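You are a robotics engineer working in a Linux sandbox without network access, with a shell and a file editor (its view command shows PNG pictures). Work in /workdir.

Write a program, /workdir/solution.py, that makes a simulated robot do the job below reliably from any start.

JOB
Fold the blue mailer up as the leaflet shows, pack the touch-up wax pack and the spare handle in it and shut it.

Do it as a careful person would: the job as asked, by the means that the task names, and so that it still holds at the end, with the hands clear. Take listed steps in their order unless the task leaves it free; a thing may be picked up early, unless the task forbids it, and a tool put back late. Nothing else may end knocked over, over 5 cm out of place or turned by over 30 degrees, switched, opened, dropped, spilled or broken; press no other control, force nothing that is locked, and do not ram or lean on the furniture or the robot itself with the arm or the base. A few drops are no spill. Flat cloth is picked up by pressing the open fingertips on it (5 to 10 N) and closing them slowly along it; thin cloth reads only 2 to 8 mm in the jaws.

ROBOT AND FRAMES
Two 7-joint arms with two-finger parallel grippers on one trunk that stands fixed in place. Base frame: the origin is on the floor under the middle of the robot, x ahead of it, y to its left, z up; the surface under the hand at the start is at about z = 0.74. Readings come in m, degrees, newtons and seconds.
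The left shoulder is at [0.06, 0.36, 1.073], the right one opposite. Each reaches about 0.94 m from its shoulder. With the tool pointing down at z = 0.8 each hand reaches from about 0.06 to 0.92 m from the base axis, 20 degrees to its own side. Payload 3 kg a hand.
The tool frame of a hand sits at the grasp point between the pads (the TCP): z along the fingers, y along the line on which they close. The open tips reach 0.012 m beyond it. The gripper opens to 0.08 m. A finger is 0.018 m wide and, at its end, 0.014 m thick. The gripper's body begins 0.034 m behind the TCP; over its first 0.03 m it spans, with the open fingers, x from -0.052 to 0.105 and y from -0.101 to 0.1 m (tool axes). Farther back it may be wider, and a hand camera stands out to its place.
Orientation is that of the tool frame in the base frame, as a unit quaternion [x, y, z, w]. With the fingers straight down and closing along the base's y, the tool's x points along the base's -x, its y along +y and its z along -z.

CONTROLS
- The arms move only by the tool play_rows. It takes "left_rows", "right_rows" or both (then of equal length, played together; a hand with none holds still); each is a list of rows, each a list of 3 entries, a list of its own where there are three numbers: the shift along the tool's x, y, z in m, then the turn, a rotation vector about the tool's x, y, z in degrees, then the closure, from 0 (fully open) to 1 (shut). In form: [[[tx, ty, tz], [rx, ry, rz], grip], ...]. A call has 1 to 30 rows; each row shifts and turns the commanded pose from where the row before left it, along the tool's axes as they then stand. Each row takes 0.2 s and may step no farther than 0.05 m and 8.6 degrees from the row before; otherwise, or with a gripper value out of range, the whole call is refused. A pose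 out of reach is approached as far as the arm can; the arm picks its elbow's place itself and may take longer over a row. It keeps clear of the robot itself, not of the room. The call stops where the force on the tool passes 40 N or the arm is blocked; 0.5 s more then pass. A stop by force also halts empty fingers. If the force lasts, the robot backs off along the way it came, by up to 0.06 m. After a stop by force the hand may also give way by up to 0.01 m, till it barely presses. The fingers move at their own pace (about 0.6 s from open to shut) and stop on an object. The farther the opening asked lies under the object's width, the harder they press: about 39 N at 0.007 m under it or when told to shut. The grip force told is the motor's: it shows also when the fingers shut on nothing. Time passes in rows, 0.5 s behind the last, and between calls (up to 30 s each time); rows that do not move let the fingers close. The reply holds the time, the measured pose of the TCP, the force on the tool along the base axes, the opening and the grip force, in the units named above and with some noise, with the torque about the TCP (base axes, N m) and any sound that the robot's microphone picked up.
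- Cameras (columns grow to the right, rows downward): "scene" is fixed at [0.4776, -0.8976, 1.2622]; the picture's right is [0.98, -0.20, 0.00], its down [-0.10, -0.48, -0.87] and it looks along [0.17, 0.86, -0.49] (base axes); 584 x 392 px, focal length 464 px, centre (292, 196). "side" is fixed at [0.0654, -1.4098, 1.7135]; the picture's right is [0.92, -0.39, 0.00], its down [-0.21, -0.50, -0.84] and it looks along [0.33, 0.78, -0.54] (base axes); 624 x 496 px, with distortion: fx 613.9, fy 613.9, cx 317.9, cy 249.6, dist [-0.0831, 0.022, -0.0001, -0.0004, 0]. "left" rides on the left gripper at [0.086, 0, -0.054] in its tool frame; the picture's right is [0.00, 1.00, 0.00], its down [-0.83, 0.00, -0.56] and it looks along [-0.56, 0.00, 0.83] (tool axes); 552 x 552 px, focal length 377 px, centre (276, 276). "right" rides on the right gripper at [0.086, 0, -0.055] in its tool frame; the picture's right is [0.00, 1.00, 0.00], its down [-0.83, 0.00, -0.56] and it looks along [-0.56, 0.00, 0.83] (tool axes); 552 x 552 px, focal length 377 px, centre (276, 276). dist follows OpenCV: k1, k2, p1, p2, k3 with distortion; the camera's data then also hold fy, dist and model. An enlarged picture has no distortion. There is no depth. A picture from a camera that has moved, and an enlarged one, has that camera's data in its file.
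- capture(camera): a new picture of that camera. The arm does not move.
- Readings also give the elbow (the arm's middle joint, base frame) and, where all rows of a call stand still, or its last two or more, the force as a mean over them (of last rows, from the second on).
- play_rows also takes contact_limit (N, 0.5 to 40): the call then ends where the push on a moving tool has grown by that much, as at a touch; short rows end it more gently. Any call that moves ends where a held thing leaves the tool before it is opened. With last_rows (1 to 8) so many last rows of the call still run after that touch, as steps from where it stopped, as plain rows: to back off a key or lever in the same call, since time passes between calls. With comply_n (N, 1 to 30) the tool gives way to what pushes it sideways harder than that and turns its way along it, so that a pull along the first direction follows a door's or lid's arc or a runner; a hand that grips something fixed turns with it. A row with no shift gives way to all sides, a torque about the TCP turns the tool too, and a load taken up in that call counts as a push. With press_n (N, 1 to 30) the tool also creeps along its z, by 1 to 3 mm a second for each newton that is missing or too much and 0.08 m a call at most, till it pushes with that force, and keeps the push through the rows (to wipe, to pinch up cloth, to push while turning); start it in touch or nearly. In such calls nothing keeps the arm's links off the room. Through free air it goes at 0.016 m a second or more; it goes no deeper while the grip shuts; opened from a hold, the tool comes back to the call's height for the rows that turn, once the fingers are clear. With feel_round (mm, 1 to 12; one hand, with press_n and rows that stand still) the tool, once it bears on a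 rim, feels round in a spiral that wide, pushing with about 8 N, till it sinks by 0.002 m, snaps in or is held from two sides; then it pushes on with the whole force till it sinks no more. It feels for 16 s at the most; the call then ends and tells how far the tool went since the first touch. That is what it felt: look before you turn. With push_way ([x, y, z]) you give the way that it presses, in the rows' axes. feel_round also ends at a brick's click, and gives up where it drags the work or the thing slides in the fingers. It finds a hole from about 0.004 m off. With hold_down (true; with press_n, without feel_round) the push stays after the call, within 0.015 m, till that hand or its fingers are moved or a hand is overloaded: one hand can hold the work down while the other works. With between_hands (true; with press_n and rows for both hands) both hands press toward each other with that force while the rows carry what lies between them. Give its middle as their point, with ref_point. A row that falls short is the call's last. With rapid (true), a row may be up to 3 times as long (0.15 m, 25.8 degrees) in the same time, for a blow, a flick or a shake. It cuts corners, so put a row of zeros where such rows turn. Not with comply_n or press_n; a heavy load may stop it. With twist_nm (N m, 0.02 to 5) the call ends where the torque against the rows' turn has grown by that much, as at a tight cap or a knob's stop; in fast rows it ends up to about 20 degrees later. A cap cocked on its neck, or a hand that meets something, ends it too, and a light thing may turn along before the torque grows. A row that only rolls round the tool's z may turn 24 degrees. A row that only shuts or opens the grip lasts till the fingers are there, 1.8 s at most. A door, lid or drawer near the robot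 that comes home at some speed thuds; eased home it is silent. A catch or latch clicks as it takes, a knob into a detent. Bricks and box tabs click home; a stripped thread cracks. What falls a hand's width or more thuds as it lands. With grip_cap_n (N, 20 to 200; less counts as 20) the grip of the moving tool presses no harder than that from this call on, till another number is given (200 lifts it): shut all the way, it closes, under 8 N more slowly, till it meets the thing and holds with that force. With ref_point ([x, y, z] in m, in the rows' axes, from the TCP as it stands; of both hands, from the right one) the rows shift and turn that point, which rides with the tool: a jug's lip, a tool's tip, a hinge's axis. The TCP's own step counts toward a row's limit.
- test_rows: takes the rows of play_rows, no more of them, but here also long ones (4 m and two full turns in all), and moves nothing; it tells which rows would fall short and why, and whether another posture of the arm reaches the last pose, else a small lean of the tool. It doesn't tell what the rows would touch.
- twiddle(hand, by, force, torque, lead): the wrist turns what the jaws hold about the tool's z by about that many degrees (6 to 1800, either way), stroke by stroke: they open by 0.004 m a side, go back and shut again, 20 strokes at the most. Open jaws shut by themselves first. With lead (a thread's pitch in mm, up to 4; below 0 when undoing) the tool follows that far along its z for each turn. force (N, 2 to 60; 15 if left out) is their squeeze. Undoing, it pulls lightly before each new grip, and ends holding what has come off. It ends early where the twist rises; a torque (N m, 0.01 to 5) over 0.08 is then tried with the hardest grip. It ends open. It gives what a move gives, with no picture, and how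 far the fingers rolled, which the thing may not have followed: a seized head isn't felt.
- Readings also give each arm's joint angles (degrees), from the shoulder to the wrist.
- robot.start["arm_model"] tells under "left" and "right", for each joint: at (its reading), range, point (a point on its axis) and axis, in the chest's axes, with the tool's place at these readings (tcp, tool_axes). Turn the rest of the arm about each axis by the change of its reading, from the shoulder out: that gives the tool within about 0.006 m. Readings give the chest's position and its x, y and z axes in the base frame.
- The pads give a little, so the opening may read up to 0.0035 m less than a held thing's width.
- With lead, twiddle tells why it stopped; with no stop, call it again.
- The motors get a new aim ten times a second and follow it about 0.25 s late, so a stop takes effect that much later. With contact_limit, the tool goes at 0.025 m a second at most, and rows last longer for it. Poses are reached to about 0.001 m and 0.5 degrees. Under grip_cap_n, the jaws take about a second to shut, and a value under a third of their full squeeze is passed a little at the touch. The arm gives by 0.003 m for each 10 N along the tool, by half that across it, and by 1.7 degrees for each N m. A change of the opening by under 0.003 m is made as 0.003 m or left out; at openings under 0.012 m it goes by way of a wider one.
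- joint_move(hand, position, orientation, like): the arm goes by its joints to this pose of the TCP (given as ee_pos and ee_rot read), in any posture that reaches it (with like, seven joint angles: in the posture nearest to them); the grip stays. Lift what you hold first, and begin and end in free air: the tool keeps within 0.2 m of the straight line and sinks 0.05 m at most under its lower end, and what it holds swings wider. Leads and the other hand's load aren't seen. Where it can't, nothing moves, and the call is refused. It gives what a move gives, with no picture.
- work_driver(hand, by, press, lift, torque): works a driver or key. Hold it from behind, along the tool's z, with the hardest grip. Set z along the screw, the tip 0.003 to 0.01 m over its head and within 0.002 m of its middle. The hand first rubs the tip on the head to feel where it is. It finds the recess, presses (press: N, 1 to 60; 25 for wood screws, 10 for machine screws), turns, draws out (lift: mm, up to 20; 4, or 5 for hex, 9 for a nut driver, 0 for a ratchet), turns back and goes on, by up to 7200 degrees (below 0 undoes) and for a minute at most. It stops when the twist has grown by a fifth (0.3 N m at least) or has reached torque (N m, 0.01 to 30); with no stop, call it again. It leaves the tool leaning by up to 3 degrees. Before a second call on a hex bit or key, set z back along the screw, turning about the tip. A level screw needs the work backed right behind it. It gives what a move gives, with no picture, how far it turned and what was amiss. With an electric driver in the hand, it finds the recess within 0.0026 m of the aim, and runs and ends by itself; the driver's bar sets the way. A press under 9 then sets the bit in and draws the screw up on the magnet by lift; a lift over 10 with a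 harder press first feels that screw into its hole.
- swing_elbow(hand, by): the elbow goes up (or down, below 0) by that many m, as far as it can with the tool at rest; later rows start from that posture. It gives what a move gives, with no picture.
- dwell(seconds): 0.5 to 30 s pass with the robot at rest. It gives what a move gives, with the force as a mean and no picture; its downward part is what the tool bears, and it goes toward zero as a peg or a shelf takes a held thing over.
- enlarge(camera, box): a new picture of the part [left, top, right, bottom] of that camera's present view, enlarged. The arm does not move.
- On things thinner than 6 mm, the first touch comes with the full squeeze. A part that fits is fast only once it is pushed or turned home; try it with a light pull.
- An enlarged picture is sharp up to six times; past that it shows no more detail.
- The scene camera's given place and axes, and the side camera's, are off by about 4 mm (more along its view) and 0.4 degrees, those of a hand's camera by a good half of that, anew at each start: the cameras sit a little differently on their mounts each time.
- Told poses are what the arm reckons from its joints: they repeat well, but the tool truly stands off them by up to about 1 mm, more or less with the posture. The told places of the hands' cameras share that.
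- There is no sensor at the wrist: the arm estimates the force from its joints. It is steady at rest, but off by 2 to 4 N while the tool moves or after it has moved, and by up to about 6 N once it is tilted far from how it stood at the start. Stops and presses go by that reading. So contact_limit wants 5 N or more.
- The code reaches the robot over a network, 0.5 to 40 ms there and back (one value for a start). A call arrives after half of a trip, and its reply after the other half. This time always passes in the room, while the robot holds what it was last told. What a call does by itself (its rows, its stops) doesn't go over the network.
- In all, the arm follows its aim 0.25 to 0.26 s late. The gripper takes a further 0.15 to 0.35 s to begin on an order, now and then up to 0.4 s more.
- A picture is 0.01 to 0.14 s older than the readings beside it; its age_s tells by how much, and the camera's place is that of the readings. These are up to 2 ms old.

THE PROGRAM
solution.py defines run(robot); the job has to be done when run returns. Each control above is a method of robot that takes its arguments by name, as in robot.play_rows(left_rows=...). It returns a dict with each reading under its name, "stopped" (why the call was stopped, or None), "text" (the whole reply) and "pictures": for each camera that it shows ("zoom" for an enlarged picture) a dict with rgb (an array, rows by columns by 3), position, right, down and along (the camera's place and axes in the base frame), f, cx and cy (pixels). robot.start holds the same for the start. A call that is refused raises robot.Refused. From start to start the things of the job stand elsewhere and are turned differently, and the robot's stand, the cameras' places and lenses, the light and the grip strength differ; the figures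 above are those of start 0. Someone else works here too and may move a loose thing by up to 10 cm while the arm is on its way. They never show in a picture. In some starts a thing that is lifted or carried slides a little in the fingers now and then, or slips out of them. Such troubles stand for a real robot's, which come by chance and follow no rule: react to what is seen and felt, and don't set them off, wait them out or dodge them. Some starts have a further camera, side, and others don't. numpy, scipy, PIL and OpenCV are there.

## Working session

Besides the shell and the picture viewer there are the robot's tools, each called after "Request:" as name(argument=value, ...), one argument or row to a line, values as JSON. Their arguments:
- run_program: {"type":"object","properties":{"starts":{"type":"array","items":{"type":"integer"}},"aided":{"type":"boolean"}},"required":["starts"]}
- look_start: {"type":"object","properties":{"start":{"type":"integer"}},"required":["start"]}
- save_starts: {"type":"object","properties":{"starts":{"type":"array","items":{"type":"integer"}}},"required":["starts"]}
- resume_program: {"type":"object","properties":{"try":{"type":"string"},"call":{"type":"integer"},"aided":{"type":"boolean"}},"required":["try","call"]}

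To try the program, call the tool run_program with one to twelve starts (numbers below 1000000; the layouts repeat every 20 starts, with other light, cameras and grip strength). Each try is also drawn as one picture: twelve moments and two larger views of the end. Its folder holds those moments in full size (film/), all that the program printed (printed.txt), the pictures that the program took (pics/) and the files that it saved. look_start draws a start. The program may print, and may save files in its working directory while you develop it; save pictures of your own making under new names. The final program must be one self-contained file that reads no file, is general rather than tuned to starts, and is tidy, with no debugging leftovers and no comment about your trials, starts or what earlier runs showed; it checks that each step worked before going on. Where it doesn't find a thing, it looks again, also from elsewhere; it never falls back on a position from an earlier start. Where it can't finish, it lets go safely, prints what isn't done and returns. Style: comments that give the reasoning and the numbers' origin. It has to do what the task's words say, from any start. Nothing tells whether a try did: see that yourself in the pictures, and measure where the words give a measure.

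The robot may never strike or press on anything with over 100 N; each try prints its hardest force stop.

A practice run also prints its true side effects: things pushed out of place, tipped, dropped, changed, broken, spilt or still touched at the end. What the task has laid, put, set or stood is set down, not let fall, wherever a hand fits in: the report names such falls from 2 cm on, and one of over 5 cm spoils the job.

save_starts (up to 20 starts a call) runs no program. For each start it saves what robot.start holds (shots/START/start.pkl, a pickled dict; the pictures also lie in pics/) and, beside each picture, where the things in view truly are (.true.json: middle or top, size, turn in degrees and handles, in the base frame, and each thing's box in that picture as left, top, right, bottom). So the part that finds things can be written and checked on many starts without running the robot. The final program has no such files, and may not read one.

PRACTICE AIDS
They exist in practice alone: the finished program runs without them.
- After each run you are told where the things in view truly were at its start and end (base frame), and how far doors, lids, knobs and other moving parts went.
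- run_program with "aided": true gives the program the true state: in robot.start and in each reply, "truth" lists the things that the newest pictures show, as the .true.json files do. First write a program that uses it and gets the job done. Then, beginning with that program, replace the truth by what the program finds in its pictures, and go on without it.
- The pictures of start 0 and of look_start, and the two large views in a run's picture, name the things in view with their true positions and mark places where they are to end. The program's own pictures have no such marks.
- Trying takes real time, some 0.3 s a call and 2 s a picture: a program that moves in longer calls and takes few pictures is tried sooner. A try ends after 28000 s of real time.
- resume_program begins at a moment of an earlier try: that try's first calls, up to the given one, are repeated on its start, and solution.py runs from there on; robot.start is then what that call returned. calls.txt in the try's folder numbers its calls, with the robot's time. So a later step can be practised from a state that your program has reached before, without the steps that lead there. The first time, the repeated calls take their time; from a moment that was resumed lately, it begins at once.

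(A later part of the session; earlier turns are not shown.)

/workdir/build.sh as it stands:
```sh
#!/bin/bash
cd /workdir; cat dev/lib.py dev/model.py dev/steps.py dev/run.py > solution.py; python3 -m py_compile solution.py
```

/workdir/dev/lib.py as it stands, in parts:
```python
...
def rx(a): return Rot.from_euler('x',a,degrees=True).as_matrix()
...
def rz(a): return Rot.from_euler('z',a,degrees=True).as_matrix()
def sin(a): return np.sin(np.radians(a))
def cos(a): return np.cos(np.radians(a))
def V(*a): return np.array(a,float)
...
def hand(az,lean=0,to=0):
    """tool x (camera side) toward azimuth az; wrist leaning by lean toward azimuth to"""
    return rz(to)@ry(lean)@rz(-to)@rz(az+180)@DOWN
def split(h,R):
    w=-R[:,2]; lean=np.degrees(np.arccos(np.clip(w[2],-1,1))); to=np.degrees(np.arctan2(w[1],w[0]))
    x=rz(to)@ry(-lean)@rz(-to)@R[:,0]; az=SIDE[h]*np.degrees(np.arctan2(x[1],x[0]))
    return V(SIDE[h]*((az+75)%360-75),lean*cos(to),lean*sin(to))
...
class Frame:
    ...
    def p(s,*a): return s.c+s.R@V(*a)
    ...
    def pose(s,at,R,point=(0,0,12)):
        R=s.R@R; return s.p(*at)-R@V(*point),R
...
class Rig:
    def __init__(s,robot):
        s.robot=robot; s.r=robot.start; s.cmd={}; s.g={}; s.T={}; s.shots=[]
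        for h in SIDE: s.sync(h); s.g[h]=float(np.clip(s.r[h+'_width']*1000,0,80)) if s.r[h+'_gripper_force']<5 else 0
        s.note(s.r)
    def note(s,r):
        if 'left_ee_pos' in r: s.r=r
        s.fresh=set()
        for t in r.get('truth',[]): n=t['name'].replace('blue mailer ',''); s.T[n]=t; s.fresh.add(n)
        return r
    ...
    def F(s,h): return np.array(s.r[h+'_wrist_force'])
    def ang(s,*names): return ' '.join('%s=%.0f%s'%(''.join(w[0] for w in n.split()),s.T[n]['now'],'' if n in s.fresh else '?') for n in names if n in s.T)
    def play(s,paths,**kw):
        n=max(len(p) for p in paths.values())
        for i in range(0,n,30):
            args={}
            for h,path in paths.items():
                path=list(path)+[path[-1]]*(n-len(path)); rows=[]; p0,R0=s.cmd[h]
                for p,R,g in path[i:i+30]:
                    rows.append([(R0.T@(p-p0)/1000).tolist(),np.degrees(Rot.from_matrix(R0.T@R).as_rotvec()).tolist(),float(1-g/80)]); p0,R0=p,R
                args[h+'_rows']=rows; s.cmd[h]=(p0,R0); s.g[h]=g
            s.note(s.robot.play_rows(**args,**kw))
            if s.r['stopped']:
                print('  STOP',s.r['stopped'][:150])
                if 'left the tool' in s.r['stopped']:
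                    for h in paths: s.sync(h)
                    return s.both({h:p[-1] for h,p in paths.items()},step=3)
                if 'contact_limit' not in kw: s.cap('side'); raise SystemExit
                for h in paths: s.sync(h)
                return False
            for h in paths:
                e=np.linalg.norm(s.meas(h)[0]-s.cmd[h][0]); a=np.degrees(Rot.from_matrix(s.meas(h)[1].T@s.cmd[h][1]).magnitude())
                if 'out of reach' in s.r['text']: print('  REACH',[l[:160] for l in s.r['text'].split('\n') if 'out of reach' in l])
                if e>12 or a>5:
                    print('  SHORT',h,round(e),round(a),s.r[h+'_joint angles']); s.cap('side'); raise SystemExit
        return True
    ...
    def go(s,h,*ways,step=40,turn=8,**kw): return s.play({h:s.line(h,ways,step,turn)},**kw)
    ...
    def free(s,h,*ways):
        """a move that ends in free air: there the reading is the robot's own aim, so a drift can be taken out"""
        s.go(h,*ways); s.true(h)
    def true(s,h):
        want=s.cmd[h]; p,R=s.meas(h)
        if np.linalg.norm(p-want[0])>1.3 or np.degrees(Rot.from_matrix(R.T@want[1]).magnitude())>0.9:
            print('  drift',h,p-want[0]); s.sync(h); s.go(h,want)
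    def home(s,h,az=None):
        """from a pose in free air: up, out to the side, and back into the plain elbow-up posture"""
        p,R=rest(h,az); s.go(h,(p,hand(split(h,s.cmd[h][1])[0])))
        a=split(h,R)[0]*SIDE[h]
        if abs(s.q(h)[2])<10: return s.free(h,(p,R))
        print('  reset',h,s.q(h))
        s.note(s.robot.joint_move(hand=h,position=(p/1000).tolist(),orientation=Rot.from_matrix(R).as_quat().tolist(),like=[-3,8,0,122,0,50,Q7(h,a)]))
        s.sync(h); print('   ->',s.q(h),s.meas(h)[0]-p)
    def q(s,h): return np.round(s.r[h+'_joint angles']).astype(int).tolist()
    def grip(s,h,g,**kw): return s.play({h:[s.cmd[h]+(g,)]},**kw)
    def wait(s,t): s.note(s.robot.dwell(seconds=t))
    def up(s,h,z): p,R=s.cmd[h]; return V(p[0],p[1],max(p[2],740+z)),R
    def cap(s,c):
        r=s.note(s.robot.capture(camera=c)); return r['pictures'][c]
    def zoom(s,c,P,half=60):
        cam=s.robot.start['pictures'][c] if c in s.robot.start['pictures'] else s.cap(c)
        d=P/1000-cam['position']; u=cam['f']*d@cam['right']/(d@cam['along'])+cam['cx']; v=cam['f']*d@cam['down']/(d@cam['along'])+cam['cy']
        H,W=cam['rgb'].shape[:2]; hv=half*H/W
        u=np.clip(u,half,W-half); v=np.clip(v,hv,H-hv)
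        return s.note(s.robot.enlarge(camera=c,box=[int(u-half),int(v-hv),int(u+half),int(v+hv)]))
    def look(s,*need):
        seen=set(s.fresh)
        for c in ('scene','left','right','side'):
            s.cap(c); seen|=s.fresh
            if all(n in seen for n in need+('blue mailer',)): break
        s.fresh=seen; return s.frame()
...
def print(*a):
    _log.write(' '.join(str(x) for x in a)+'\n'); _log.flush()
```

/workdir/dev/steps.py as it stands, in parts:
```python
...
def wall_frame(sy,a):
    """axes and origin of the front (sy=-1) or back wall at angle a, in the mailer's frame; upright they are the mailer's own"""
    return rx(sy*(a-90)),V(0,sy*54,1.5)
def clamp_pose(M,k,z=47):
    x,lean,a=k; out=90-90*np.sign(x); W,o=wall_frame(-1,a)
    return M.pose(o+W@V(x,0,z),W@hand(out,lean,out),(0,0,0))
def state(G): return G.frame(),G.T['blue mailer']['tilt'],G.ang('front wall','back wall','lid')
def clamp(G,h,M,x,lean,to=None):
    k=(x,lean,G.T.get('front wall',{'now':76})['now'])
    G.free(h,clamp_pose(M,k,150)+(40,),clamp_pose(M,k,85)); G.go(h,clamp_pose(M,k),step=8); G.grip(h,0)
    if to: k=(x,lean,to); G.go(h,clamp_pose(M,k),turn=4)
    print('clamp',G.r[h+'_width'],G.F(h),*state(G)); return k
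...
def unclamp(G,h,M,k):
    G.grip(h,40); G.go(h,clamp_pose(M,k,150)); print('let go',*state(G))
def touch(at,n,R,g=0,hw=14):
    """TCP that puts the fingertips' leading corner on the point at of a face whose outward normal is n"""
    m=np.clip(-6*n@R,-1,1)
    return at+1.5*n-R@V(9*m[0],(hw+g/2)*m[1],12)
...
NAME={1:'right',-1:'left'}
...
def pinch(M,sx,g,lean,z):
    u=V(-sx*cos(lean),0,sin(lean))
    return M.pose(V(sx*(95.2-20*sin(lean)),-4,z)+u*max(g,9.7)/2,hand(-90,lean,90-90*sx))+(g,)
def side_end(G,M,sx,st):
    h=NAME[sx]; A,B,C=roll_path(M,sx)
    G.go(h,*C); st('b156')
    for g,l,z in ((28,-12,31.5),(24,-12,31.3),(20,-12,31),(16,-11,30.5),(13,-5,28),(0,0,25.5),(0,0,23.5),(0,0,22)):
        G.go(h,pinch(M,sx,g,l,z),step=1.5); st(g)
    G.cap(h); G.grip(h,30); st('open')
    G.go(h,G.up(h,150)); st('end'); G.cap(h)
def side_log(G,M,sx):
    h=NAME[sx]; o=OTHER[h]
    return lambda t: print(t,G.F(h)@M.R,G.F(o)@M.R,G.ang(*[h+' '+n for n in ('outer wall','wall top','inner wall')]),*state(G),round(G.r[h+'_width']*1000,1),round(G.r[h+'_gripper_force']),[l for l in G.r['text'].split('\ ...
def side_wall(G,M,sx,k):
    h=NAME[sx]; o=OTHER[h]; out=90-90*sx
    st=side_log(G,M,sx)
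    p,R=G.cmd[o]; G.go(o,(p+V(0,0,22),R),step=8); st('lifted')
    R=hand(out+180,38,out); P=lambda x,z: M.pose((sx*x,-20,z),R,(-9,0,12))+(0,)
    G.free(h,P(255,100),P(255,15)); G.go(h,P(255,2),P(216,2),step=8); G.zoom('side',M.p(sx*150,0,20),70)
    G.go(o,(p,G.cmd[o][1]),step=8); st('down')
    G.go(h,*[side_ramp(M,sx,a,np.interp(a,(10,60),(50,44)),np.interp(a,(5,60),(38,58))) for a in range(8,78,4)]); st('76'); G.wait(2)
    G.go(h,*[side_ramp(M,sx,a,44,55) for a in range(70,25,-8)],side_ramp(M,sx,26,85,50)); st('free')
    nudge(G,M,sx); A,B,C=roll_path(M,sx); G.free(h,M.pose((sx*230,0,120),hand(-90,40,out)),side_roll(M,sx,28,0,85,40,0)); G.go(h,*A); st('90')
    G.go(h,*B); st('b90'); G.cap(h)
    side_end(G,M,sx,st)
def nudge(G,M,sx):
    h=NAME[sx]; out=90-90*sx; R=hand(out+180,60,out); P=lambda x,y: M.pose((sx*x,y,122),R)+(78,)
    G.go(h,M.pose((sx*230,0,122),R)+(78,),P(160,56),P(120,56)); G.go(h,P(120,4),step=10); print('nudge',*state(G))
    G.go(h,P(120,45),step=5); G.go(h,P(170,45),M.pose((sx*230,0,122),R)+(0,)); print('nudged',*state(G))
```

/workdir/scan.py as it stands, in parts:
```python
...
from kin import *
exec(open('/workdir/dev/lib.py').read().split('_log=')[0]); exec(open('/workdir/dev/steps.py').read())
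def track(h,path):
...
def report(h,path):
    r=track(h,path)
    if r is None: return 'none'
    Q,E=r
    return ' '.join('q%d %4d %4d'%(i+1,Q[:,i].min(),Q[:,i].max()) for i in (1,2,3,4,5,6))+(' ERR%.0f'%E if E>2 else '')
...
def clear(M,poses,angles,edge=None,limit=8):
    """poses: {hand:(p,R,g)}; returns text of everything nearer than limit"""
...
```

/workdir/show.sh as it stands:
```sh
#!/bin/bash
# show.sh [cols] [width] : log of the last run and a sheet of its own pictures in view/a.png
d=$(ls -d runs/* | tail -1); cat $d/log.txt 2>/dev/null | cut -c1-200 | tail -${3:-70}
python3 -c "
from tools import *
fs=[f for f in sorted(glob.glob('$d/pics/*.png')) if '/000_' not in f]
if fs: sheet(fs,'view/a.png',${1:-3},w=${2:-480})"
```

View /workdir/view/b.png

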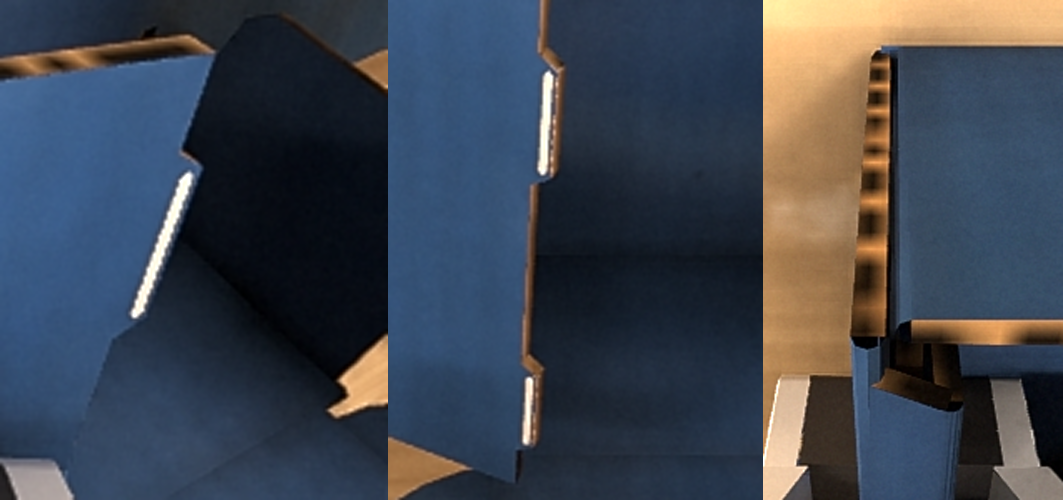

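Request:
resume_program(
  try="035_start19",
  call=160,
  aided=true,
)

```text
start 19: the program ran to its end; ended at 312 s after 11 calls; force stops 0; side effects: spares box front is still touched; spares box right side is still touched; spares box right inner is still touched; picture: runs/036_start19/film.png
truly, at the start (base frame, m): blue mailer middle [0.681, -0.153, 0.741], turned 5.0 degrees; touch-up wax pack middle [0.759, -0.361, 0.749], turned -13.0 degrees; blue mailer inside top [0.681, -0.149, 0.743], turned 5.0 degrees; spare handle middle [0.811, 0.333, 0.749], turned 105.0 degrees; blue mailer tuck flap middle [0.658, 0.093, 0.741], turned to -0.0 degrees (shut 90.0, open 0.0); blue mailer lid middle [0.665, 0.014, 0.741], turned to -0.0 degrees (shut 90.0, open 0.0); blue mailer left front ear middle [0.576, -0.246, 0.741], turned to -0.0 degrees (shut 90.0, open 0.0); blue mailer right lid wing middle [0.769, 0.024, 0.741], turned to 0.0 degrees (shut 90.0, open 0.0); blue mailer left lid wing middle [0.561, 0.004, 0.741], turned to 0.0 degrees (shut 90.0, open 0.0); blue mailer left wall top middle [0.524, -0.168, 0.741], turned to -0.0 degrees (shut 90.0, open 0.0); blue mailer left inner wall middle [0.491, -0.171, 0.741], turned to -0.0 degrees (shut 90.0, open 0.0); blue mailer front wall middle [0.689, -0.237, 0.741], turned to 0.0 degrees (shut 90.0, open 0.0); blue mailer left outer wall middle [0.558, -0.164, 0.741], turned to -0.0 degrees (shut 90.0, open 0.0); blue mailer back wall middle [0.673, -0.068, 0.741], turned to -0.0 degrees (shut 90.0, open 0.0); blue mailer right back ear middle [0.786, -0.059, 0.741], turned to 0.0 degrees (shut 90.0, open 0.0); blue mailer left back ear middle [0.56, -0.081, 0.741],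 turned to 0.0 degrees (shut 90.0, open 0.0)
truly, at the end (base frame, m): blue mailer middle [0.641, 0.001, 0.742], turned -90.0 degrees; touch-up wax pack middle [0.759, -0.361, 0.749], turned -13.0 degrees; blue mailer inside top [0.645, 0.001, 0.743], turned -90.0 degrees; spare handle middle [0.811, 0.333, 0.749], turned 105.0 degrees; blue mailer right inner wall middle [0.641, -0.085, 0.774], turned to 100.2 degrees (shut 90.0, open 0.0); blue mailer right outer wall middle [0.641, -0.092, 0.772], turned to 90.4 degrees (shut 90.0, open 0.0); blue mailer right wall top middle [0.641, -0.088, 0.803], turned to 80.1 degrees (shut 90.0, open 0.0); blue mailer right front ear middle [0.61, -0.089, 0.771], turned to 90.0 degrees (shut 90.0, open 0.0); blue mailer right back ear middle [0.673, -0.088, 0.772], turned to 90.0 degrees (shut 90.0, open 0.0); blue mailer left front ear middle [0.608, 0.093, 0.772], turned to 83.8 degrees (shut 90.0, open 0.0); blue mailer front wall middle [0.585, 0.001, 0.772], turned to 88.0 degrees (shut 90.0, open 0.0); blue mailer left back ear middle [0.672, 0.095, 0.772], turned to 81.4 degrees (shut 90.0, open 0.0); blue mailer left outer wall middle [0.64, 0.125, 0.742], turned to 0.3 degrees (shut 90.0, open 0.0); blue mailer right lid wing middle [0.697, -0.103, 0.855], turned to 1.5 degrees (shut 90.0, open 0.0); blue mailer back wall middle [0.696, 0.002, 0.772], turned to 86.7 degrees (shut 90.0, open 0.0); blue mailer left wall top middle [0.639, 0.159, 0.742], turned to 0.2 degrees (shut 90.0, open 0.0)
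truly, parts that move: blue mailer tuck flap turns from 90 (shut) to 0 (open) degrees: -0 at the start, -0 to -0 on the way, -0 at the end; blue mailer lid turns from 90 (shut) to 0 (open) degrees: -0 at the start, -0 to 4.7 on the way, 4.7 at the end; blue mailer left front ear turns from 90 (shut) to 0 (open) degrees: -0 at the start, -0 to 83.8 on the way, 83.8 at the end; blue mailer right lid wing turns from 90 (shut) to 0 (open) degrees: 0 at the start, 0 to 1.5 on the way, 1.5 at the end; blue mailer left lid wing turns from 90 (shut) to 0 (open) degrees: 0 at the start, 0 to 0 on the way, 0 at the end; blue mailer left wall top turns from 90 (shut) to 0 (open) degrees: -0 at the start, -0 to 0.2 on the way, 0.2 at the end; blue mailer left inner wall turns from 90 (shut) to 0 (open) degrees: -0 at the start, -0 to -0 on the way, -0 at the end; blue mailer front wall turns from 90 (shut) to 0 (open) degrees: 0 at the start, 0 to 88.3 on the way, 88 at the end
```

```bash
cd /workdir && ./show.sh 4 360 | grep -v drift
```

```text
  STOP stopped in row 3 (right hand): the held thing left the tool; the commanded pose is now the measured one
loose [-0.5 -3.1  8.7] [ 1.   1.3 -1.1] row=90 rwt=68 riw=112 (640.2 1.0 -89.8) 0 fw=88 bw=86 9.2 22 []
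22 [-0.5 -1.5 10.7] [ 0.6  1.3 -1.1] row=90 rwt=68 riw=112 (640.2 1.0 -89.8) 0 fw=88 bw=86 9.2 21 []
[90.  -3.  40.2]
20.5 [ 0.7 -4.3 16.5] [ 0.8  1.8 -1.6] row=90 rwt=68 riw=112 (640.2 1.2 -89.6) 0 fw=88 bw=86 9.2 22 []
[89.9 -3.  40.1]
19 [ 1.3 -5.3 18.7] [ 0.8  2.  -1.6] row=90 rwt=68 riw=112 (640.2 1.2 -89.6) 0 fw=88 bw=86 9.2 22 []
[89.9 -2.9 40.1]
17.5 [ 2.  -6.4 21.3] [ 0.7  2.1 -1.7] row=90 rwt=72 riw=108 (640.2 1.2 -89.6) 0 fw=88 bw=86 9.4 22 []
[89.9 -2.8 39.6]
16 [ 2.6 -6.5 24.3] [ 0.6  2.2 -1.8] row=90 rwt=80 riw=100 (640.8 1.4 -89.6) 0 fw=88 bw=86 9.5 23 ['heard: click, click']
[89.8 -2.5 38.7]
  SHORT right 12 1 [28.6, 40.8, -3.5, 105.6, 3.4, 33.5, 22.8]
```

```bash
cd /workdir
python3 - <<'E'
s=open('dev/lib.py').read()
s=s.replace("if e>12 or a>5:","if e>12+0.4*np.linalg.norm(s.F(h)) or a>5:")
s=s.replace("        s.fresh=set()\n","        s.fresh=set(); s.clicks+=sum(l.count('click') for l in r.get('text','').split('\\n') if l.startswith('heard'))\n")
s=s.replace("s.shots=[]","s.clicks=0")
open('dev/lib.py','w').write(s)
s=open('dev/steps.py').read()
a=s.index("    for g,l,z in ((28,-12"); b=s.index('def side_log')
s=s[:a]+'''    G.go(h,*[pinch(M,sx,g,l,z) for g,l,z in ((28,-12,31.5),(24,-12,31.3),(20,-12,31),(16,-11,30.5),(13,-5,28))],step=1); st(13)
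    G.go(h,pinch(M,sx,13,0,25),step=1.5); G.grip(h,0); st('pinch'); seat(G,M,sx,st)
def seat(G,M,sx,st):
    h=NAME[sx]; c=G.clicks
    for z in np.arange(22,4,-1.5):
        G.go(h,pinch(M,sx,0,0,z),step=1.5)
        if G.clicks>c or G.F(h)[2]>20: st(z)
        if G.F(h)[2]>(28 if G.clicks>=c+2 else 35): break
    G.go(h,pinch(M,sx,0,0,24),step=4); G.grip(h,30); G.go(h,G.up(h,150)); st('end')
'''+s[b:]
s=s.replace("def side_wall(G,M,sx,k):","def side_wall(G,M,sx,first):").replace("    nudge(G,M,sx); A,B,C","    if first: nudge(G,M,sx)\n    A,B,C").replace("; G.zoom('side',M.p(sx*150,0,20),70)","").replace("st('b90'); G.cap(h)","st('b90')")
s+='''def lid_frame(back,lid):
    """axes (x, outward normal, along the lid) and the origin on the lid's crease, in the mailer's frame"""
    W,o=wall_frame(1,back); return W@rx(lid),o+W@V(0,0,61)
def wing_pose(M,sx,back,lid,e):
    out=90-90*sx; I=lambda es,vs: np.interp(e,es,vs); W,o=lid_frame(back,lid)
    R=rz(-sx*I((0,60,150),(8,25,12)))@hand(out+180,84,out); d=V(sx*cos(e),-sin(e),0); n=V(sx*sin(e),cos(e),0)
    return M.pose(o+W@touch(V(sx*82,0,I((60,110),(32,42)))+I((60,120),(32,33))*d,n,R),W@R,(0,0,0))+(0,)
def wing(G,M,sx,back=85):
    h=NAME[sx]; out=90-90*sx; R=hand(out+180,84,out)
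    st=lambda t: print(t,G.F(h)@M.R,G.ang(h+' lid wing'),*state(G),G.q(h))
    E=lambda e: wing_pose(M,sx,back+np.interp(e,(0,20,70,110),(0,4,4,-1)),np.interp(e,(0,20,70,110),(4,7,7,2)),e)
    G.go(h,M.pose((sx*200,0,150),hand(out+180,40,out))+(0,),M.pose((sx*190,95,100),R)); G.true(h); G.go(h,E(-25),step=15); st('w0')
    G.go(h,*[E(e) for e in range(-15,71,8)]); st('w65'); G.go(h,*[E(e) for e in range(73,146,8)]); st('w145')
    for e in (152,158,164): G.go(h,E(e),step=2); st(e)
    G.wait(3); G.go(h,*[E(e) for e in range(155,70,-10)],M.pose((sx*170,10,110),R)); st('w free'); G.cap(h)
    G.go(h,M.pose((sx*230,0,170),hand(out+180,30,out)))
def tuck_pose(M,sx,back,lid,tilt=0,s=42):
    """clamp on the tuck flap, which stands tilt degrees forward of upright"""
    out=90-90*sx; W,o=lid_frame(back,lid); T=rx(tilt)
    return M.pose(o+W@V(sx*35,0,104.5)+T@V(0,0,s),T@hand(out,25,out),(0,0,0))
def tuck(G,M,sx,back=85):
    h=NAME[sx]; st=lambda t: print(t,G.F(h)@M.R,G.F(OTHER[h])@M.R,G.ang('tuck flap'),*state(G),G.q(h))
    P=lambda l,s=42: tuck_pose(M,sx,back,l,0,s)
    G.free(h,M.pose((sx*200,60,280),hand(90-90*sx,25,90-90*sx))+(50,),P(4,90)); G.go(h,P(4),step=15); G.grip(h,0); st('tuck')
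    for a,b in ((0,-45),(-45,-80),(-80,-96),(-96,-108)):
        G.go(h,*[P(l) for l in np.arange(a,b,-4)-4]); st(b)
    G.wait(3); G.go(h,*[P(l) for l in range(-104,-59,4)]); G.grip(h,40); st('let go'); G.go(h,P(-60,110))
'''
open('dev/steps.py','w').write(s)
E
cat > /tmp/c.py <<'E'
import sys; sys.path.insert(0,'/workdir')
from scan import *
M=Frame(640,0,-90); sx=1
base={'front':88,'back':85,'lid':4,('wing',-1):88,**{(n,s):90 for n in('front ear','back ear','outer','top','inner') for s in(1,-1)}}
H=clamp_pose(M,(-22,12,88))+(3,)
f=lambda t: t.replace('l.f+/front -0; ','').replace('l.f-/front -0; ','')
for e in (-25,0,40,70,100,130,150,160):
    print(e,f(clear(M,{'right':wing_pose(M,1,85,4,e),'left':H},{**base,('wing',1):max(e,0)},490,7)))
print(report('right',[wing_pose(M,1,85,4,e) for e in range(-25,160,10)]))
for l in (4,-50,-108):
    P=tuck_pose(M,1,85,l)+(3,); print(l,f(clear(M,{'right':P,'left':H},{**base,('wing',1):88,'lid':l,'tuck':5-l},490,9)))
print(report('right',[tuck_pose(M,1,85,l) for l in range(4,-110,-8)]))
E
python3 /tmp/c.py
```

```text
-25 r.f-/wing+ 1; L.box-R.body 125
0 r.f-/wing+ -1; L.body-R.f- 126
40 r.f-/wing+ -0; L.box-R.body 101
70 r.f-/wing+ -0; L.box-R.body 81
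100 r.f+/lid 6; r.f+/wing+ 2; r.f-/wing+ -0; L.box-R.body 73
130 r.f+/wing+ -0; r.f-/wing+ 6; L.box-R.f- 59
150 r.f+/wing+ -0; L.box-R.body 56
160 r.f+/lid 6; r.f+/wing+ -0; L.box-R.body 53
q2   42   53 q3    6   12 q4   91  111 q5   92  113 q6   64   74 q7   20   36
4 r.f+/tuck -0; r.f-/tuck 0; L.link-R.body 54
-50 r.f+/tuck -0; r.f-/tuck 0; L.body-R.body 66
-108 r.f+/tuck 0; r.f-/tuck -0; L.body-R.body 46
q2   32   65 q3    0    2 q4   55   93 q5   27   29 q6   47   56 q7  -87  -84
```

```bash
cd /workdir && cat > dev/run.py <<'E'
def run(robot):
    G=Rig(robot); M=Frame(640.2,1.0,-89.8); G.cap('right'); G.g['right']=13.4; h='right'; st=side_log(G,M,1)
    G.go(h,pinch(M,1,13,0,25),step=1.5); G.grip(h,0); st('pinch'); seat(G,M,1,st); G.cap('right')
    G.home('right',-180); unclamp(G,'left',M,(-62,25,88)); G.home('left',180); M=G.look(); G.T['front wall']={'now':84}
    k=clamp(G,'right',M,62,25,88); side_wall(G,M,-1,False); G.cap('left'); G.home('left',180); M=G.look()
    wing(G,M,-1); G.home('left',180); unclamp(G,'right',M,k); G.home('right',-180); M=G.look(); G.T['front wall']={'now':85}
    k=clamp(G,'left',M,-22,12,88); wing(G,M,1); tuck(G,M,1); G.home('right',-180); unclamp(G,'left',M,k); G.home('left',180); G.zoom('scene',M.p(0,40,50),70)
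E
./build.sh
```

```text
(no output)
```

Request:
resume_program(
  try="035_start19",
  call=160,
  aided=true,
)

```text
start 19: the program ran to its end; ended at 411 s after 68 calls; force stops 1, the hardest at 40 N; side effects: spares box front is still touched; spares box left dust is still touched; picture: runs/037_start19/film.png
truly, at the start (base frame, m): blue mailer middle [0.681, -0.153, 0.741], turned 5.0 degrees; touch-up wax pack middle [0.759, -0.361, 0.749], turned -13.0 degrees; blue mailer inside top [0.681, -0.149, 0.743], turned 5.0 degrees; spare handle middle [0.811, 0.333, 0.749], turned 105.0 degrees; blue mailer tuck flap middle [0.658, 0.093, 0.741], turned to -0.0 degrees (shut 90.0, open 0.0); blue mailer lid middle [0.665, 0.014, 0.741], turned to -0.0 degrees (shut 90.0, open 0.0); blue mailer left front ear middle [0.576, -0.246, 0.741], turned to -0.0 degrees (shut 90.0, open 0.0); blue mailer right lid wing middle [0.769, 0.024, 0.741], turned to 0.0 degrees (shut 90.0, open 0.0); blue mailer left lid wing middle [0.561, 0.004, 0.741], turned to 0.0 degrees (shut 90.0, open 0.0); blue mailer left wall top middle [0.524, -0.168, 0.741], turned to -0.0 degrees (shut 90.0, open 0.0); blue mailer left inner wall middle [0.491, -0.171, 0.741], turned to -0.0 degrees (shut 90.0, open 0.0); blue mailer front wall middle [0.689, -0.237, 0.741], turned to 0.0 degrees (shut 90.0, open 0.0); blue mailer left outer wall middle [0.558, -0.164, 0.741], turned to -0.0 degrees (shut 90.0, open 0.0); blue mailer back wall middle [0.673, -0.068, 0.741], turned to -0.0 degrees (shut 90.0, open 0.0); blue mailer right back ear middle [0.786, -0.059, 0.741], turned to 0.0 degrees (shut 90.0, open 0.0); blue mailer left back ear middle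 [0.56, -0.081, 0.741], turned to 0.0 degrees (shut 90.0, open 0.0)
truly, at the end (base frame, m): blue mailer middle [0.638, 0.0, 0.742], turned -90.0 degrees; touch-up wax pack middle [0.759, -0.361, 0.749], turned -13.0 degrees; blue mailer inside top [0.642, 0.0, 0.744], turned -90.0 degrees; spare handle middle [0.811, 0.333, 0.749], turned 105.0 degrees; blue mailer left lid wing middle [0.671, 0.102, 0.854], turned to 28.6 degrees (shut 90.0, open 0.0); blue mailer right inner wall middle [0.639, -0.086, 0.775], turned to 99.4 degrees (shut 90.0, open 0.0); blue mailer left wall top middle [0.637, 0.091, 0.804], turned to 82.2 degrees (shut 90.0, open 0.0); blue mailer right wall top middle [0.638, -0.09, 0.804], turned to 79.8 degrees (shut 90.0, open 0.0); blue mailer front wall middle [0.584, 0.0, 0.772], turned to 89.4 degrees (shut 90.0, open 0.0); blue mailer right outer wall middle [0.639, -0.093, 0.773], turned to 89.6 degrees (shut 90.0, open 0.0); blue mailer left outer wall middle [0.637, 0.094, 0.773], turned to 89.6 degrees (shut 90.0, open 0.0); blue mailer left inner wall middle [0.637, 0.087, 0.774], turned to 97.0 degrees (shut 90.0, open 0.0); blue mailer left front ear middle [0.607, 0.09, 0.771], turned to 89.5 degrees (shut 90.0, open 0.0); blue mailer lid middle [0.682, 0.001, 0.856], turned to 7.3 degrees (shut 90.0, open 0.0); blue mailer back wall middle [0.691, 0.001, 0.774], turned to 91.3 degrees (shut 90.0, open 0.0); blue mailer right lid wing middle [0.682, -0.104, 0.856], turned to 1.4 degrees (shut 90.0, open 0.0)
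truly, parts that move: blue mailer tuck flap turns from 90 (shut) to 0 (open) degrees: -0 at the start, -0 to 0.8 on the way, 0.8 at the end; blue mailer lid turns from 90 (shut) to 0 (open) degrees: -0 at the start, -0 to 7.6 on the way, 7.3 at the end; blue mailer left front ear turns from 90 (shut) to 0 (open) degrees: -0 at the start, -0 to 90 on the way, 89.5 at the end; blue mailer right lid wing turns from 90 (shut) to 0 (open) degrees: 0 at the start, 0 to 1.5 on the way, 1.4 at the end; blue mailer left lid wing turns from 90 (shut) to 0 (open) degrees: 0 at the start, -0.2 to 28.9 on the way, 28.6 at the end; blue mailer left wall top turns from 90 (shut) to 0 (open) degrees: -0 at the start, -0 to 99.1 on the way, 82.2 at the end; blue mailer left inner wall turns from 90 (shut) to 0 (open) degrees: -0 at the start, -0 to 105.7 on the way, 97 at the end; blue mailer front wall turns from 90 (shut) to 0 (open) degrees: 0 at the start, 0 to 89.4 on the way, 89.4 at the end
```

```bash
cd /workdir && ./show.sh 4 360 | grep -v 'drift\|reset\|->'
```

```text
  STOP stopped in row 1 (right hand): the held thing left the tool; the commanded pose is now the measured one
pinch [1.6 0.5 0.7] [ 0.2 -0.1  0. ] row=90 rwt=72 riw=108 (640.2 1.6 -89.6) 0 fw=88 bw=86 9.4 23 []
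14.5 [ 3.1 -6.7 22.3] [ 0.7  1.3 -1.1] row=90 rwt=73 riw=107 (641.0 1.6 -89.4) 0 fw=88 bw=86 9.4 23 []
13.0 [ 3.3 -7.1 23.4] [ 1.1  1.9 -1.9] row=90 rwt=80 riw=101 (641.0 1.6 -89.4) 0 fw=88 bw=86 9.4 23 ['heard: click, click']
11.5 [ 3.7 -8.1 26.1] [ 1.   2.  -1.9] row=90 rwt=80 riw=101 (641.0 1.6 -89.4) 0 fw=88 bw=86 9.4 23 []
10.0 [ 4.1 -7.6 26.4] [ 1.   2.1 -1.8] row=90 rwt=80 riw=101 (641.0 1.6 -89.4) 0 fw=88 bw=87 9.5 23 []
8.5 [ 4.  -5.9 27.4] [ 0.8  1.9 -1.7] row=90 rwt=80 riw=101 (641.0 1.6 -89.4) 0 fw=88 bw=87 9.5 23 []
7.0 [ 3.7 -6.1 28.1] [ 0.8  2.  -1.7] row=90 rwt=80 riw=101 (641.0 1.8 -89.4) 0 fw=88 bw=87 9.4 23 []
end [-0.4  0.3 -1.1] [ 0.3  0.7 -1.9] row=90 rwt=80 riw=99 (640.2 0.8 -89.8) 0 fw=88 bw=88? l=4 30.4 0 []
let go (640.0 0.9 -90.0) 0 fw=88 bw=88 l=4
clamp 0.0029 [-0.8  0.5  0.3] (640.1 0.5 -90.2) 1 fw=89 bw=88 l=4
lifted [ 1.3 -0.3 -0.4] [-0.4  0.9  0.1] low=1? lwt=0? liw=0? (640.0 0.1 -90.0) 1 fw=89 bw=88 l=4 39.8 0 []
down [-5.4  1.5 -0.6] [6.4 0.4 4.9] low=5 lwt=8 liw=8 (641.8 -3.0 -90.2) 1 fw=89 bw=88 l=4? 0.0 18 []
76 [-0.8  0.9 -1.5] [2.  0.7 0.2] low=74 lwt=8 liw=8 (640.0 0.3 -90.0) 0 fw=88 bw=88? l=4? 0.0 18 []
free [ 1.6  1.2 -1.4] [-0.6  0.4  0.1] low=37 lwt=1 liw=1 (640.0 0.2 -90.0) 0 fw=88 bw=88 l=4 0.0 18 []
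90 [-0.3  0.8 -1.3] [ 0.3  0.4 -0.3] low=84 lwt=5 liw=4 (640.0 0.3 -90.0) 0 fw=88 bw=88? l=4? 42.2 0 []
b90 [-0.1 -0.3  0.7] [ 0.9  1.3 -1.6] low=90 lwt=66 liw=12 (640.0 -0.1 -90.5) 0 fw=88 bw=88? l=4? 51.5 0 []
b156 [1.7 0.1 2. ] [-3.6 -1.1 -0.1] low=90 lwt=99 liw=56 (639.2 1.1 -89.7) 0 fw=88 bw=88? l=4? 31.8 1 []
13 [4.5 0.6 4.8] [-3.4  0.6 -1.1] low=89 lwt=73 liw=100 (639.2 1.6 -89.6) 0 fw=88 bw=88? l=4? 15.2 9 []
pinch [ 0.3 -0.5  5.4] [-0.9  0.5 -0.7] low=90 lwt=74 liw=106 (640.0 0.5 -89.9) 0 fw=88 bw=88? l=4? 9.4 23 []
17.5 [ 0.8 -2.9 20.1] [-0.7  0.7  0. ] low=90 lwt=76 liw=105 (640.0 0.7 -90.0) 0 fw=88 bw=88? l=4? 9.4 22 []
16.0 [-0.6 -4.5 22.5] [-1.2  1.3 -0.6] low=90 lwt=80 liw=100 (640.0 0.5 -90.1) 0 fw=88 bw=88? l=4? 9.5 23 ['heard: click, click']
14.5 [ 0.5 -4.5 24.5] [-1.4  1.5 -0.5] low=90 lwt=80 liw=100 (640.0 0.5 -90.1) 0 fw=88 bw=88? l=4? 9.5 23 []
13.0 [-0.  -5.7 26.8] [-1.4  1.8 -0.7] low=90 lwt=80 liw=100 (640.0 0.5 -90.1) 0 fw=88 bw=88? l=4? 9.5 22 []
11.5 [-0.3 -5.  26.8] [-1.2  1.8 -0.2] low=90 lwt=80 liw=100 (640.0 0.5 -90.1) 0 fw=88 bw=88? l=4? 9.5 23 []
10.0 [-0.9 -4.4 27. ] [-1.4  1.8 -0.3] low=90 lwt=81 liw=100 (640.0 0.5 -90.1) 0 fw=88 bw=88? l=4? 9.4 23 []
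8.5 [-0.9 -4.5 27.1] [-1.6  1.9 -0.5] low=90 lwt=81 liw=99 (640.0 0.5 -90.1) 0 fw=88 bw=88? l=4? 9.4 23 []
7.0 [-0.2 -4.9 27.5] [-1.8  2.2 -0.6] low=90 lwt=82 liw=99 (640.0 0.5 -90.1) 0 fw=88 bw=88? l=4? 9.4 23 []
5.5 [-0.3 -5.  28. ] [-1.4  2.  -0.6] low=90 lwt=82 liw=98 (640.0 0.5 -90.1) 0 fw=88 bw=88? l=4? 9.4 23 []
end [-0.2  0.7 -0.4] [-0.6  0.9 -0.9] low=90 lwt=82 liw=97 (640.0 1.0 -90.0) 1 fw=89 bw=88? l=2 30.4 0 []
w0 [ 1.   1.8 -1.2] llw=-0 (640.0 0.8 -90.0) 1 fw=89 bw=89 l=2 [-12, 56, 21, 92, 83, 67, 36]
  STOP stopped in row 20 (left hand): the force on the tool passed its limit at 40 N (the readings are from after the stop); the commanded pose is now the me
```

```bash
cd /workdir && ls runs/037_start19/film | tail -4; tail -8 runs/037_start19/calls.txt | tr '\n' ';'; python3 - <<'E'
from tools import *
d='runs/037_start19'
a=cv2.imread(sorted(glob.glob(d+'/pics/*side.png'))[-1])[100:420,150:560]
f=cv2.imread(d+'/film.png'); print(f.shape)
b=cv2.imread(sorted(glob.glob(d+'/film/*.png'))[-1]); print(b.shape)
R=lambda i: cv2.resize(i,(int(i.shape[1]*520/i.shape[0]),520),interpolation=cv2.INTER_CUBIC)
cv2.imwrite('view/b.png',np.hstack([R(a),R(b)]))
E
```

```text
08_388s.png
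09_400s.png
10_400s.png
11_411s.png
221 394.8 s capture;222 397.7 s play_rows;223 399.6 s joint_move;224 399.6 s capture;225 404.8 s play_rows;226 406.6 s play_rows;227 411.1 s play_rows;228 411.1 s capture;(1000, 1280, 3)
(400, 640, 3)
```

View /workdir/view/b.png

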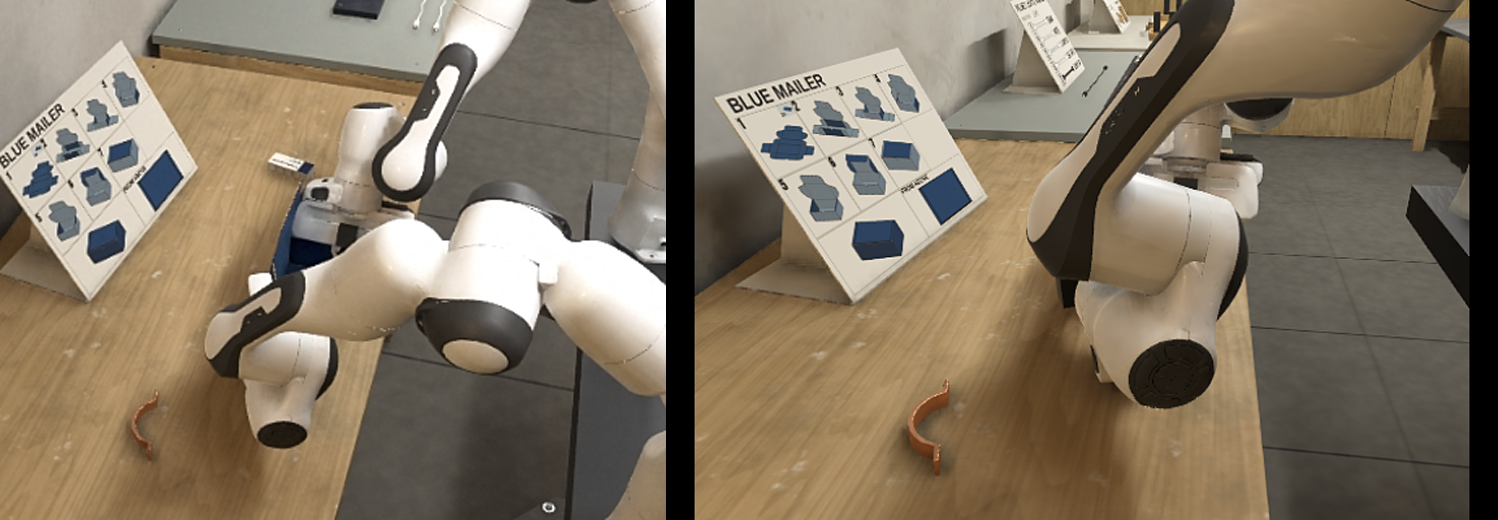

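```bash
cd /workdir
python3 - <<'E'
s=open('dev/lib.py').read()
s=s.replace("print('  STOP',s.r['stopped'][:150])","print('  STOP',s.r['stopped'][:70],s.F('left'),s.F('right'))")
open('dev/lib.py','w').write(s)
s=open('dev/steps.py').read()
s=s.replace("R=rz(-sx*I((0,60,150),(8,25,12)))@hand(out+180,84,out)","R=rz(-sx*I((0,60,150),(5,15,8)))@hand(out+180,68,out)").replace("R=hand(out+180,84,out)","R=hand(out+180,68,out)")
s=s.replace("I((60,110),(32,42)))+I((60,120),(32,33))*d","I((60,110),(40,50)))+I((60,120),(33,31))*d")
s=s.replace("def wing(G,M,sx,back=85)","def wing(G,M,sx,back=88)").replace("def tuck(G,M,sx,back=85)","def tuck(G,M,sx,back=88)").replace("(0,4,4,-1)),np.interp(e,(0,20,70,110),(4,7,7,2))","(0,3,3,-1)),np.interp(e,(0,20,70,110),(3,5,5,1))")
s=s.replace("G.go(h,P(255,2),P(216,2),step=8)","G.go(h,P(255,2),P(210,2),step=8)")
open('dev/steps.py','w').write(s)
E
cat > /tmp/c.py <<'E'
import sys; sys.path.insert(0,'/workdir')
from scan import *
M=Frame(640,0,-90); sx=1
base={'front':88,'back':88,'lid':3,('wing',-1):88,**{(n,s):90 for n in('front ear','back ear','outer','top','inner') for s in(1,-1)}}
H=clamp_pose(M,(-22,12,88))+(3,)
f=lambda t: t.replace('l.f+/front -0; ','').replace('l.f-/front -0; ','')
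for e in (-25,0,40,70,100,130,160):
    print(e,f(clear(M,{'right':wing_pose(M,1,88,3,e),'left':H},{**base,('wing',1):max(e,0)},490,7)))
E
python3 /tmp/c.py
cat > dev/run.py <<'E'
def run(robot):
    G=Rig(robot); M=Frame(640,1,-90); k=(62,25,88); G.cap('side')
    wing(G,M,-1); G.home('left',180); unclamp(G,'right',M,k); G.home('right',-180); M=G.look(); G.T['front wall']={'now':88}
    k=clamp(G,'left',M,-22,12,88); wing(G,M,1); tuck(G,M,1); G.home('right',-180); unclamp(G,'left',M,k); G.home('left',180); G.zoom('scene',M.p(0,40,50),70)
E
./build.sh
```

```text
-25 r.f-/wing+ -0; L.body-R.f- 121
0 r.f-/wing+ -1; L.body-R.f- 124
40 r.f-/wing+ -0; L.box-R.body 112
70 r.f-/wing+ -0; L.box-R.body 95
100 r.f+/wing+ 0; r.f-/wing+ -0; L.box-R.f- 78
130 r.f+/wing+ 0; L.box-R.f- 59
160 r.f+/lid 3; r.f+/wing+ 0; L.box-R.body 62
```

Request:
resume_program(
  try="037_start19",
  call=224,
  aided=true,
)

```text
start 19: the program ran to its end; ended at 507 s after 54 calls; force stops 0; side effects: none; picture: runs/038_start19/film.png
truly, at the start (base frame, m): blue mailer middle [0.681, -0.153, 0.741], turned 5.0 degrees; touch-up wax pack middle [0.759, -0.361, 0.749], turned -13.0 degrees; blue mailer inside top [0.681, -0.149, 0.743], turned 5.0 degrees; spare handle middle [0.811, 0.333, 0.749], turned 105.0 degrees; blue mailer tuck flap middle [0.658, 0.093, 0.741], turned to -0.0 degrees (shut 90.0, open 0.0); blue mailer lid middle [0.665, 0.014, 0.741], turned to -0.0 degrees (shut 90.0, open 0.0); blue mailer left front ear middle [0.576, -0.246, 0.741], turned to -0.0 degrees (shut 90.0, open 0.0); blue mailer right lid wing middle [0.769, 0.024, 0.741], turned to 0.0 degrees (shut 90.0, open 0.0); blue mailer left lid wing middle [0.561, 0.004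, 0.741], turned to 0.0 degrees (shut 90.0, open 0.0); blue mailer left wall top middle [0.524, -0.168, 0.741], turned to -0.0 degrees (shut 90.0, open 0.0); blue mailer left inner wall middle [0.491, -0.171, 0.741], turned to -0.0 degrees (shut 90.0, open 0.0); blue mailer front wall middle [0.689, -0.237, 0.741], turned to 0.0 degrees (shut 90.0, open 0.0); blue mailer left outer wall middle [0.558, -0.164, 0.741], turned to -0.0 degrees (shut 90.0, open 0.0); blue mailer back wall middle [0.673, -0.068, 0.741], turned to -0.0 degrees (shut 90.0, open 0.0); blue mailer right back ear middle [0.786, -0.059, 0.741], turned to 0.0 degrees (shut 90.0, open 0.0); blue mailer left back ear middle [0.56, -0.081, 0.741], turned to 0.0 degrees (shut 90.0, open 0.0)
truly, at the end (base frame, m): blue mailer middle [0.638, 0.001, 0.741], turned -90.0 degrees; touch-up wax pack middle [0.759, -0.361, 0.749], turned -13.0 degrees; blue mailer inside top [0.642, 0.001, 0.743], turned -90.0 degrees; spare handle middle [0.811, 0.333, 0.749], turned 105.0 degrees; blue mailer left wall top middle [0.638, 0.091, 0.803], turned to 82.3 degrees (shut 90.0, open 0.0); blue mailer right wall top middle [0.638, -0.089, 0.803], turned to 79.8 degrees (shut 90.0, open 0.0); blue mailer left lid wing middle [0.729, 0.083, 0.847], turned to 89.8 degrees (shut 90.0, open 0.0); blue mailer right lid wing middle [0.729, -0.08, 0.847], turned to 93.6 degrees (shut 90.0, open 0.0); blue mailer left outer wall middle [0.638, 0.094, 0.772], turned to 89.6 degrees (shut 90.0, open 0.0); blue mailer right outer wall middle [0.638, -0.093, 0.772], turned to 89.6 degrees (shut 90.0, open 0.0); blue mailer right front ear middle [0.607, -0.089, 0.771], turned to 89.5 degrees (shut 90.0, open 0.0); blue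 mailer left inner wall middle [0.638, 0.087, 0.773], turned to 97.0 degrees (shut 90.0, open 0.0); blue mailer right inner wall middle [0.638, -0.086, 0.774], turned to 99.4 degrees (shut 90.0, open 0.0); blue mailer right back ear middle [0.668, -0.089, 0.771], turned to 89.5 degrees (shut 90.0, open 0.0); blue mailer tuck flap middle [0.786, 0.0, 0.879], turned to 60.2 degrees (shut 90.0, open 0.0); blue mailer lid middle [0.739, 0.0, 0.827], turned to -61.0 degrees (shut 90.0, open 0.0)
truly, parts that move: blue mailer tuck flap turns from 90 (shut) to 0 (open) degrees: -0 at the start, -0.4 to 107.9 on the way, 60.2 at the end; blue mailer lid turns from 90 (shut) to 0 (open) degrees: -0 at the start, -106.7 to 8.2 on the way, -61 at the end; blue mailer left front ear turns from 90 (shut) to 0 (open) degrees: -0 at the start, -0 to 90 on the way, 89.5 at the end; blue mailer right lid wing turns from 90 (shut) to 0 (open) degrees: 0 at the start, 0 to 161.6 on the way, 93.6 at the end; blue mailer left lid wing turns from 90 (shut) to 0 (open) degrees: 0 at the start, -0.2 to 155.2 on the way, 89.8 at the end; blue mailer left wall top turns from 90 (shut) to 0 (open) degrees: -0 at the start, -0 to 99.1 on the way, 82.3 at the end; blue mailer left inner wall turns from 90 (shut) to 0 (open) degrees: -0 at the start, -0 to 105.7 on the way, 97 at the end; blue mailer front wall turns from 90 (shut) to 0 (open) degrees: 0 at the start, 0 to 89.4 on the way, 88.9 at the end
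```

```bash
cd /workdir && ./show.sh 4 360 | grep -v 'drift\|reset\|->'
```

```text
w0 [ 1.1  0.8 -0.3] llw=-0 (640.0 0.2 -90.0) 1 fw=89 bw=89 l=2 [-6, 47, 17, 95, 75, 57, 43]
w65 [-1.6  1.5  0.2] llw=56 (640.0 -0.6 -90.1) 1 fw=89 bw=91 l=8 [-9, 41, 22, 111, 95, 48, 23]
w145 [-1.6  0.9 -0.6] llw=140 (642.0 -1.4 -91.8) 1 fw=89 bw=90 l=2 [-5, 42, 22, 107, 85, 49, 39]
152 [-1.7  0.1 -2.2] llw=145 (642.2 -1.4 -92.3) 1 fw=89 bw=90 l=2 [-5, 42, 22, 106, 84, 49, 39]
158 [-2.7  0.2 -2.6] llw=150 (642.0 -1.6 -92.5) 1 fw=89 bw=90 l=1 [-5, 42, 22, 106, 84, 49, 40]
164 [-2.  -0.9 -1.8] llw=155 (642.2 -1.6 -92.7) 1 fw=89 bw=89 l=1 [-4, 43, 22, 105, 84, 49, 40]
w free [ 0.9  0.6 -1.5] llw=90 (640.0 1.2 -90.0) 1 fw=89 bw=89 l=2 [-13, 39, 16, 109, 71, 64, 37]
let go (639.0 0.1 -90.0) 0 fw=89 bw=89 l=2
clamp 0.0029 [-0.3 -0.8  0.6] (637.8 0.2 -90.2) 1 fw=89 bw=89 l=3
w0 [-0.2  0.6  3.1] rlw=1 (638.0 0.4 -90.1) 1 fw=89 bw=89 l=3 [-8, 47, 20, 95, 74, 55, 44]
w65 [2.4 1.8 1.7] rlw=56 (638.0 1.4 -89.9) 1 fw=89 bw=91 l=8 [-12, 42, 25, 111, 93, 46, 24]
w145 [ 1.8 -1.   1. ] rlw=145 (640.0 3.2 -88.2) 1 fw=89 bw=90 l=2 [-7, 42, 25, 107, 83, 47, 39]
152 [ 2.4 -0.9  1.1] rlw=151 (639.8 3.4 -88.0) 1 fw=89 bw=90 l=2 [-7, 43, 25, 106, 83, 48, 40]
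158 [ 1.2 -1.2  0.7] rlw=156 (639.8 3.2 -87.9) 1 fw=89 bw=90 l=1 [-7, 43, 25, 106, 82, 48, 40]
164 [ 0.1 -2.5 -0.6] rlw=161 (639.8 3.0 -87.9) 1 fw=89 bw=89 l=-0 [-7, 43, 25, 105, 82, 47, 41]
w free [-1.2  0.2  0.2] rlw=94 (638.0 0.6 -90.1) 1 fw=89 bw=89 l=2 [-15, 39, 19, 110, 70, 62, 38]
tuck [-1.  -0.3  0. ] [ 1.2  0.5 -0.4] tf=-0 (638.0 0.9 -90.0) 1 fw=89 bw=89 l=0 [0, 34, 28, 97, 12, 43, -76]
-45 [-2.3 -1.7  5. ] [1.8 3.  1.1] tf=44 (639.0 1.0 -90.0) 1 fw=87 bw=85 l=-40 [4, 52, 24, 71, 7, 52, -75]
-80 [-0.1  0.9  4.5] [ 1.2  1.5 -0.4] tf=80 (638.0 1.0 -90.0) 0 fw=88 bw=87 l=-77 [7, 62, 22, 60, 5, 53, -76]
-96 [-0.6  0.1  2.8] [ 1.4 -0.1 -0.2] tf=96 (638.0 0.9 -90.0) 0 fw=88 bw=88 l=-94 [7, 65, 22, 59, 5, 51, -77]
-108 [-0.2  0.7  2. ] [ 0.4 -0.7 -0.5] tf=108 (637.1 1.0 -90.3) 0 fw=88 bw=88 l=-106 [7, 66, 22, 61, 5, 48, -78]
let go [-0.8  0.9 -0.3] [ 1.   0.2 -0.3] tf=60 (638.2 0.8 -90.2) 0 fw=88 bw=89 l=-61 [5, 56, 24, 66, 6, 52, -76]
let go (638.0 0.8 -90.0) 0 fw=89 bw=89 l=-61
```

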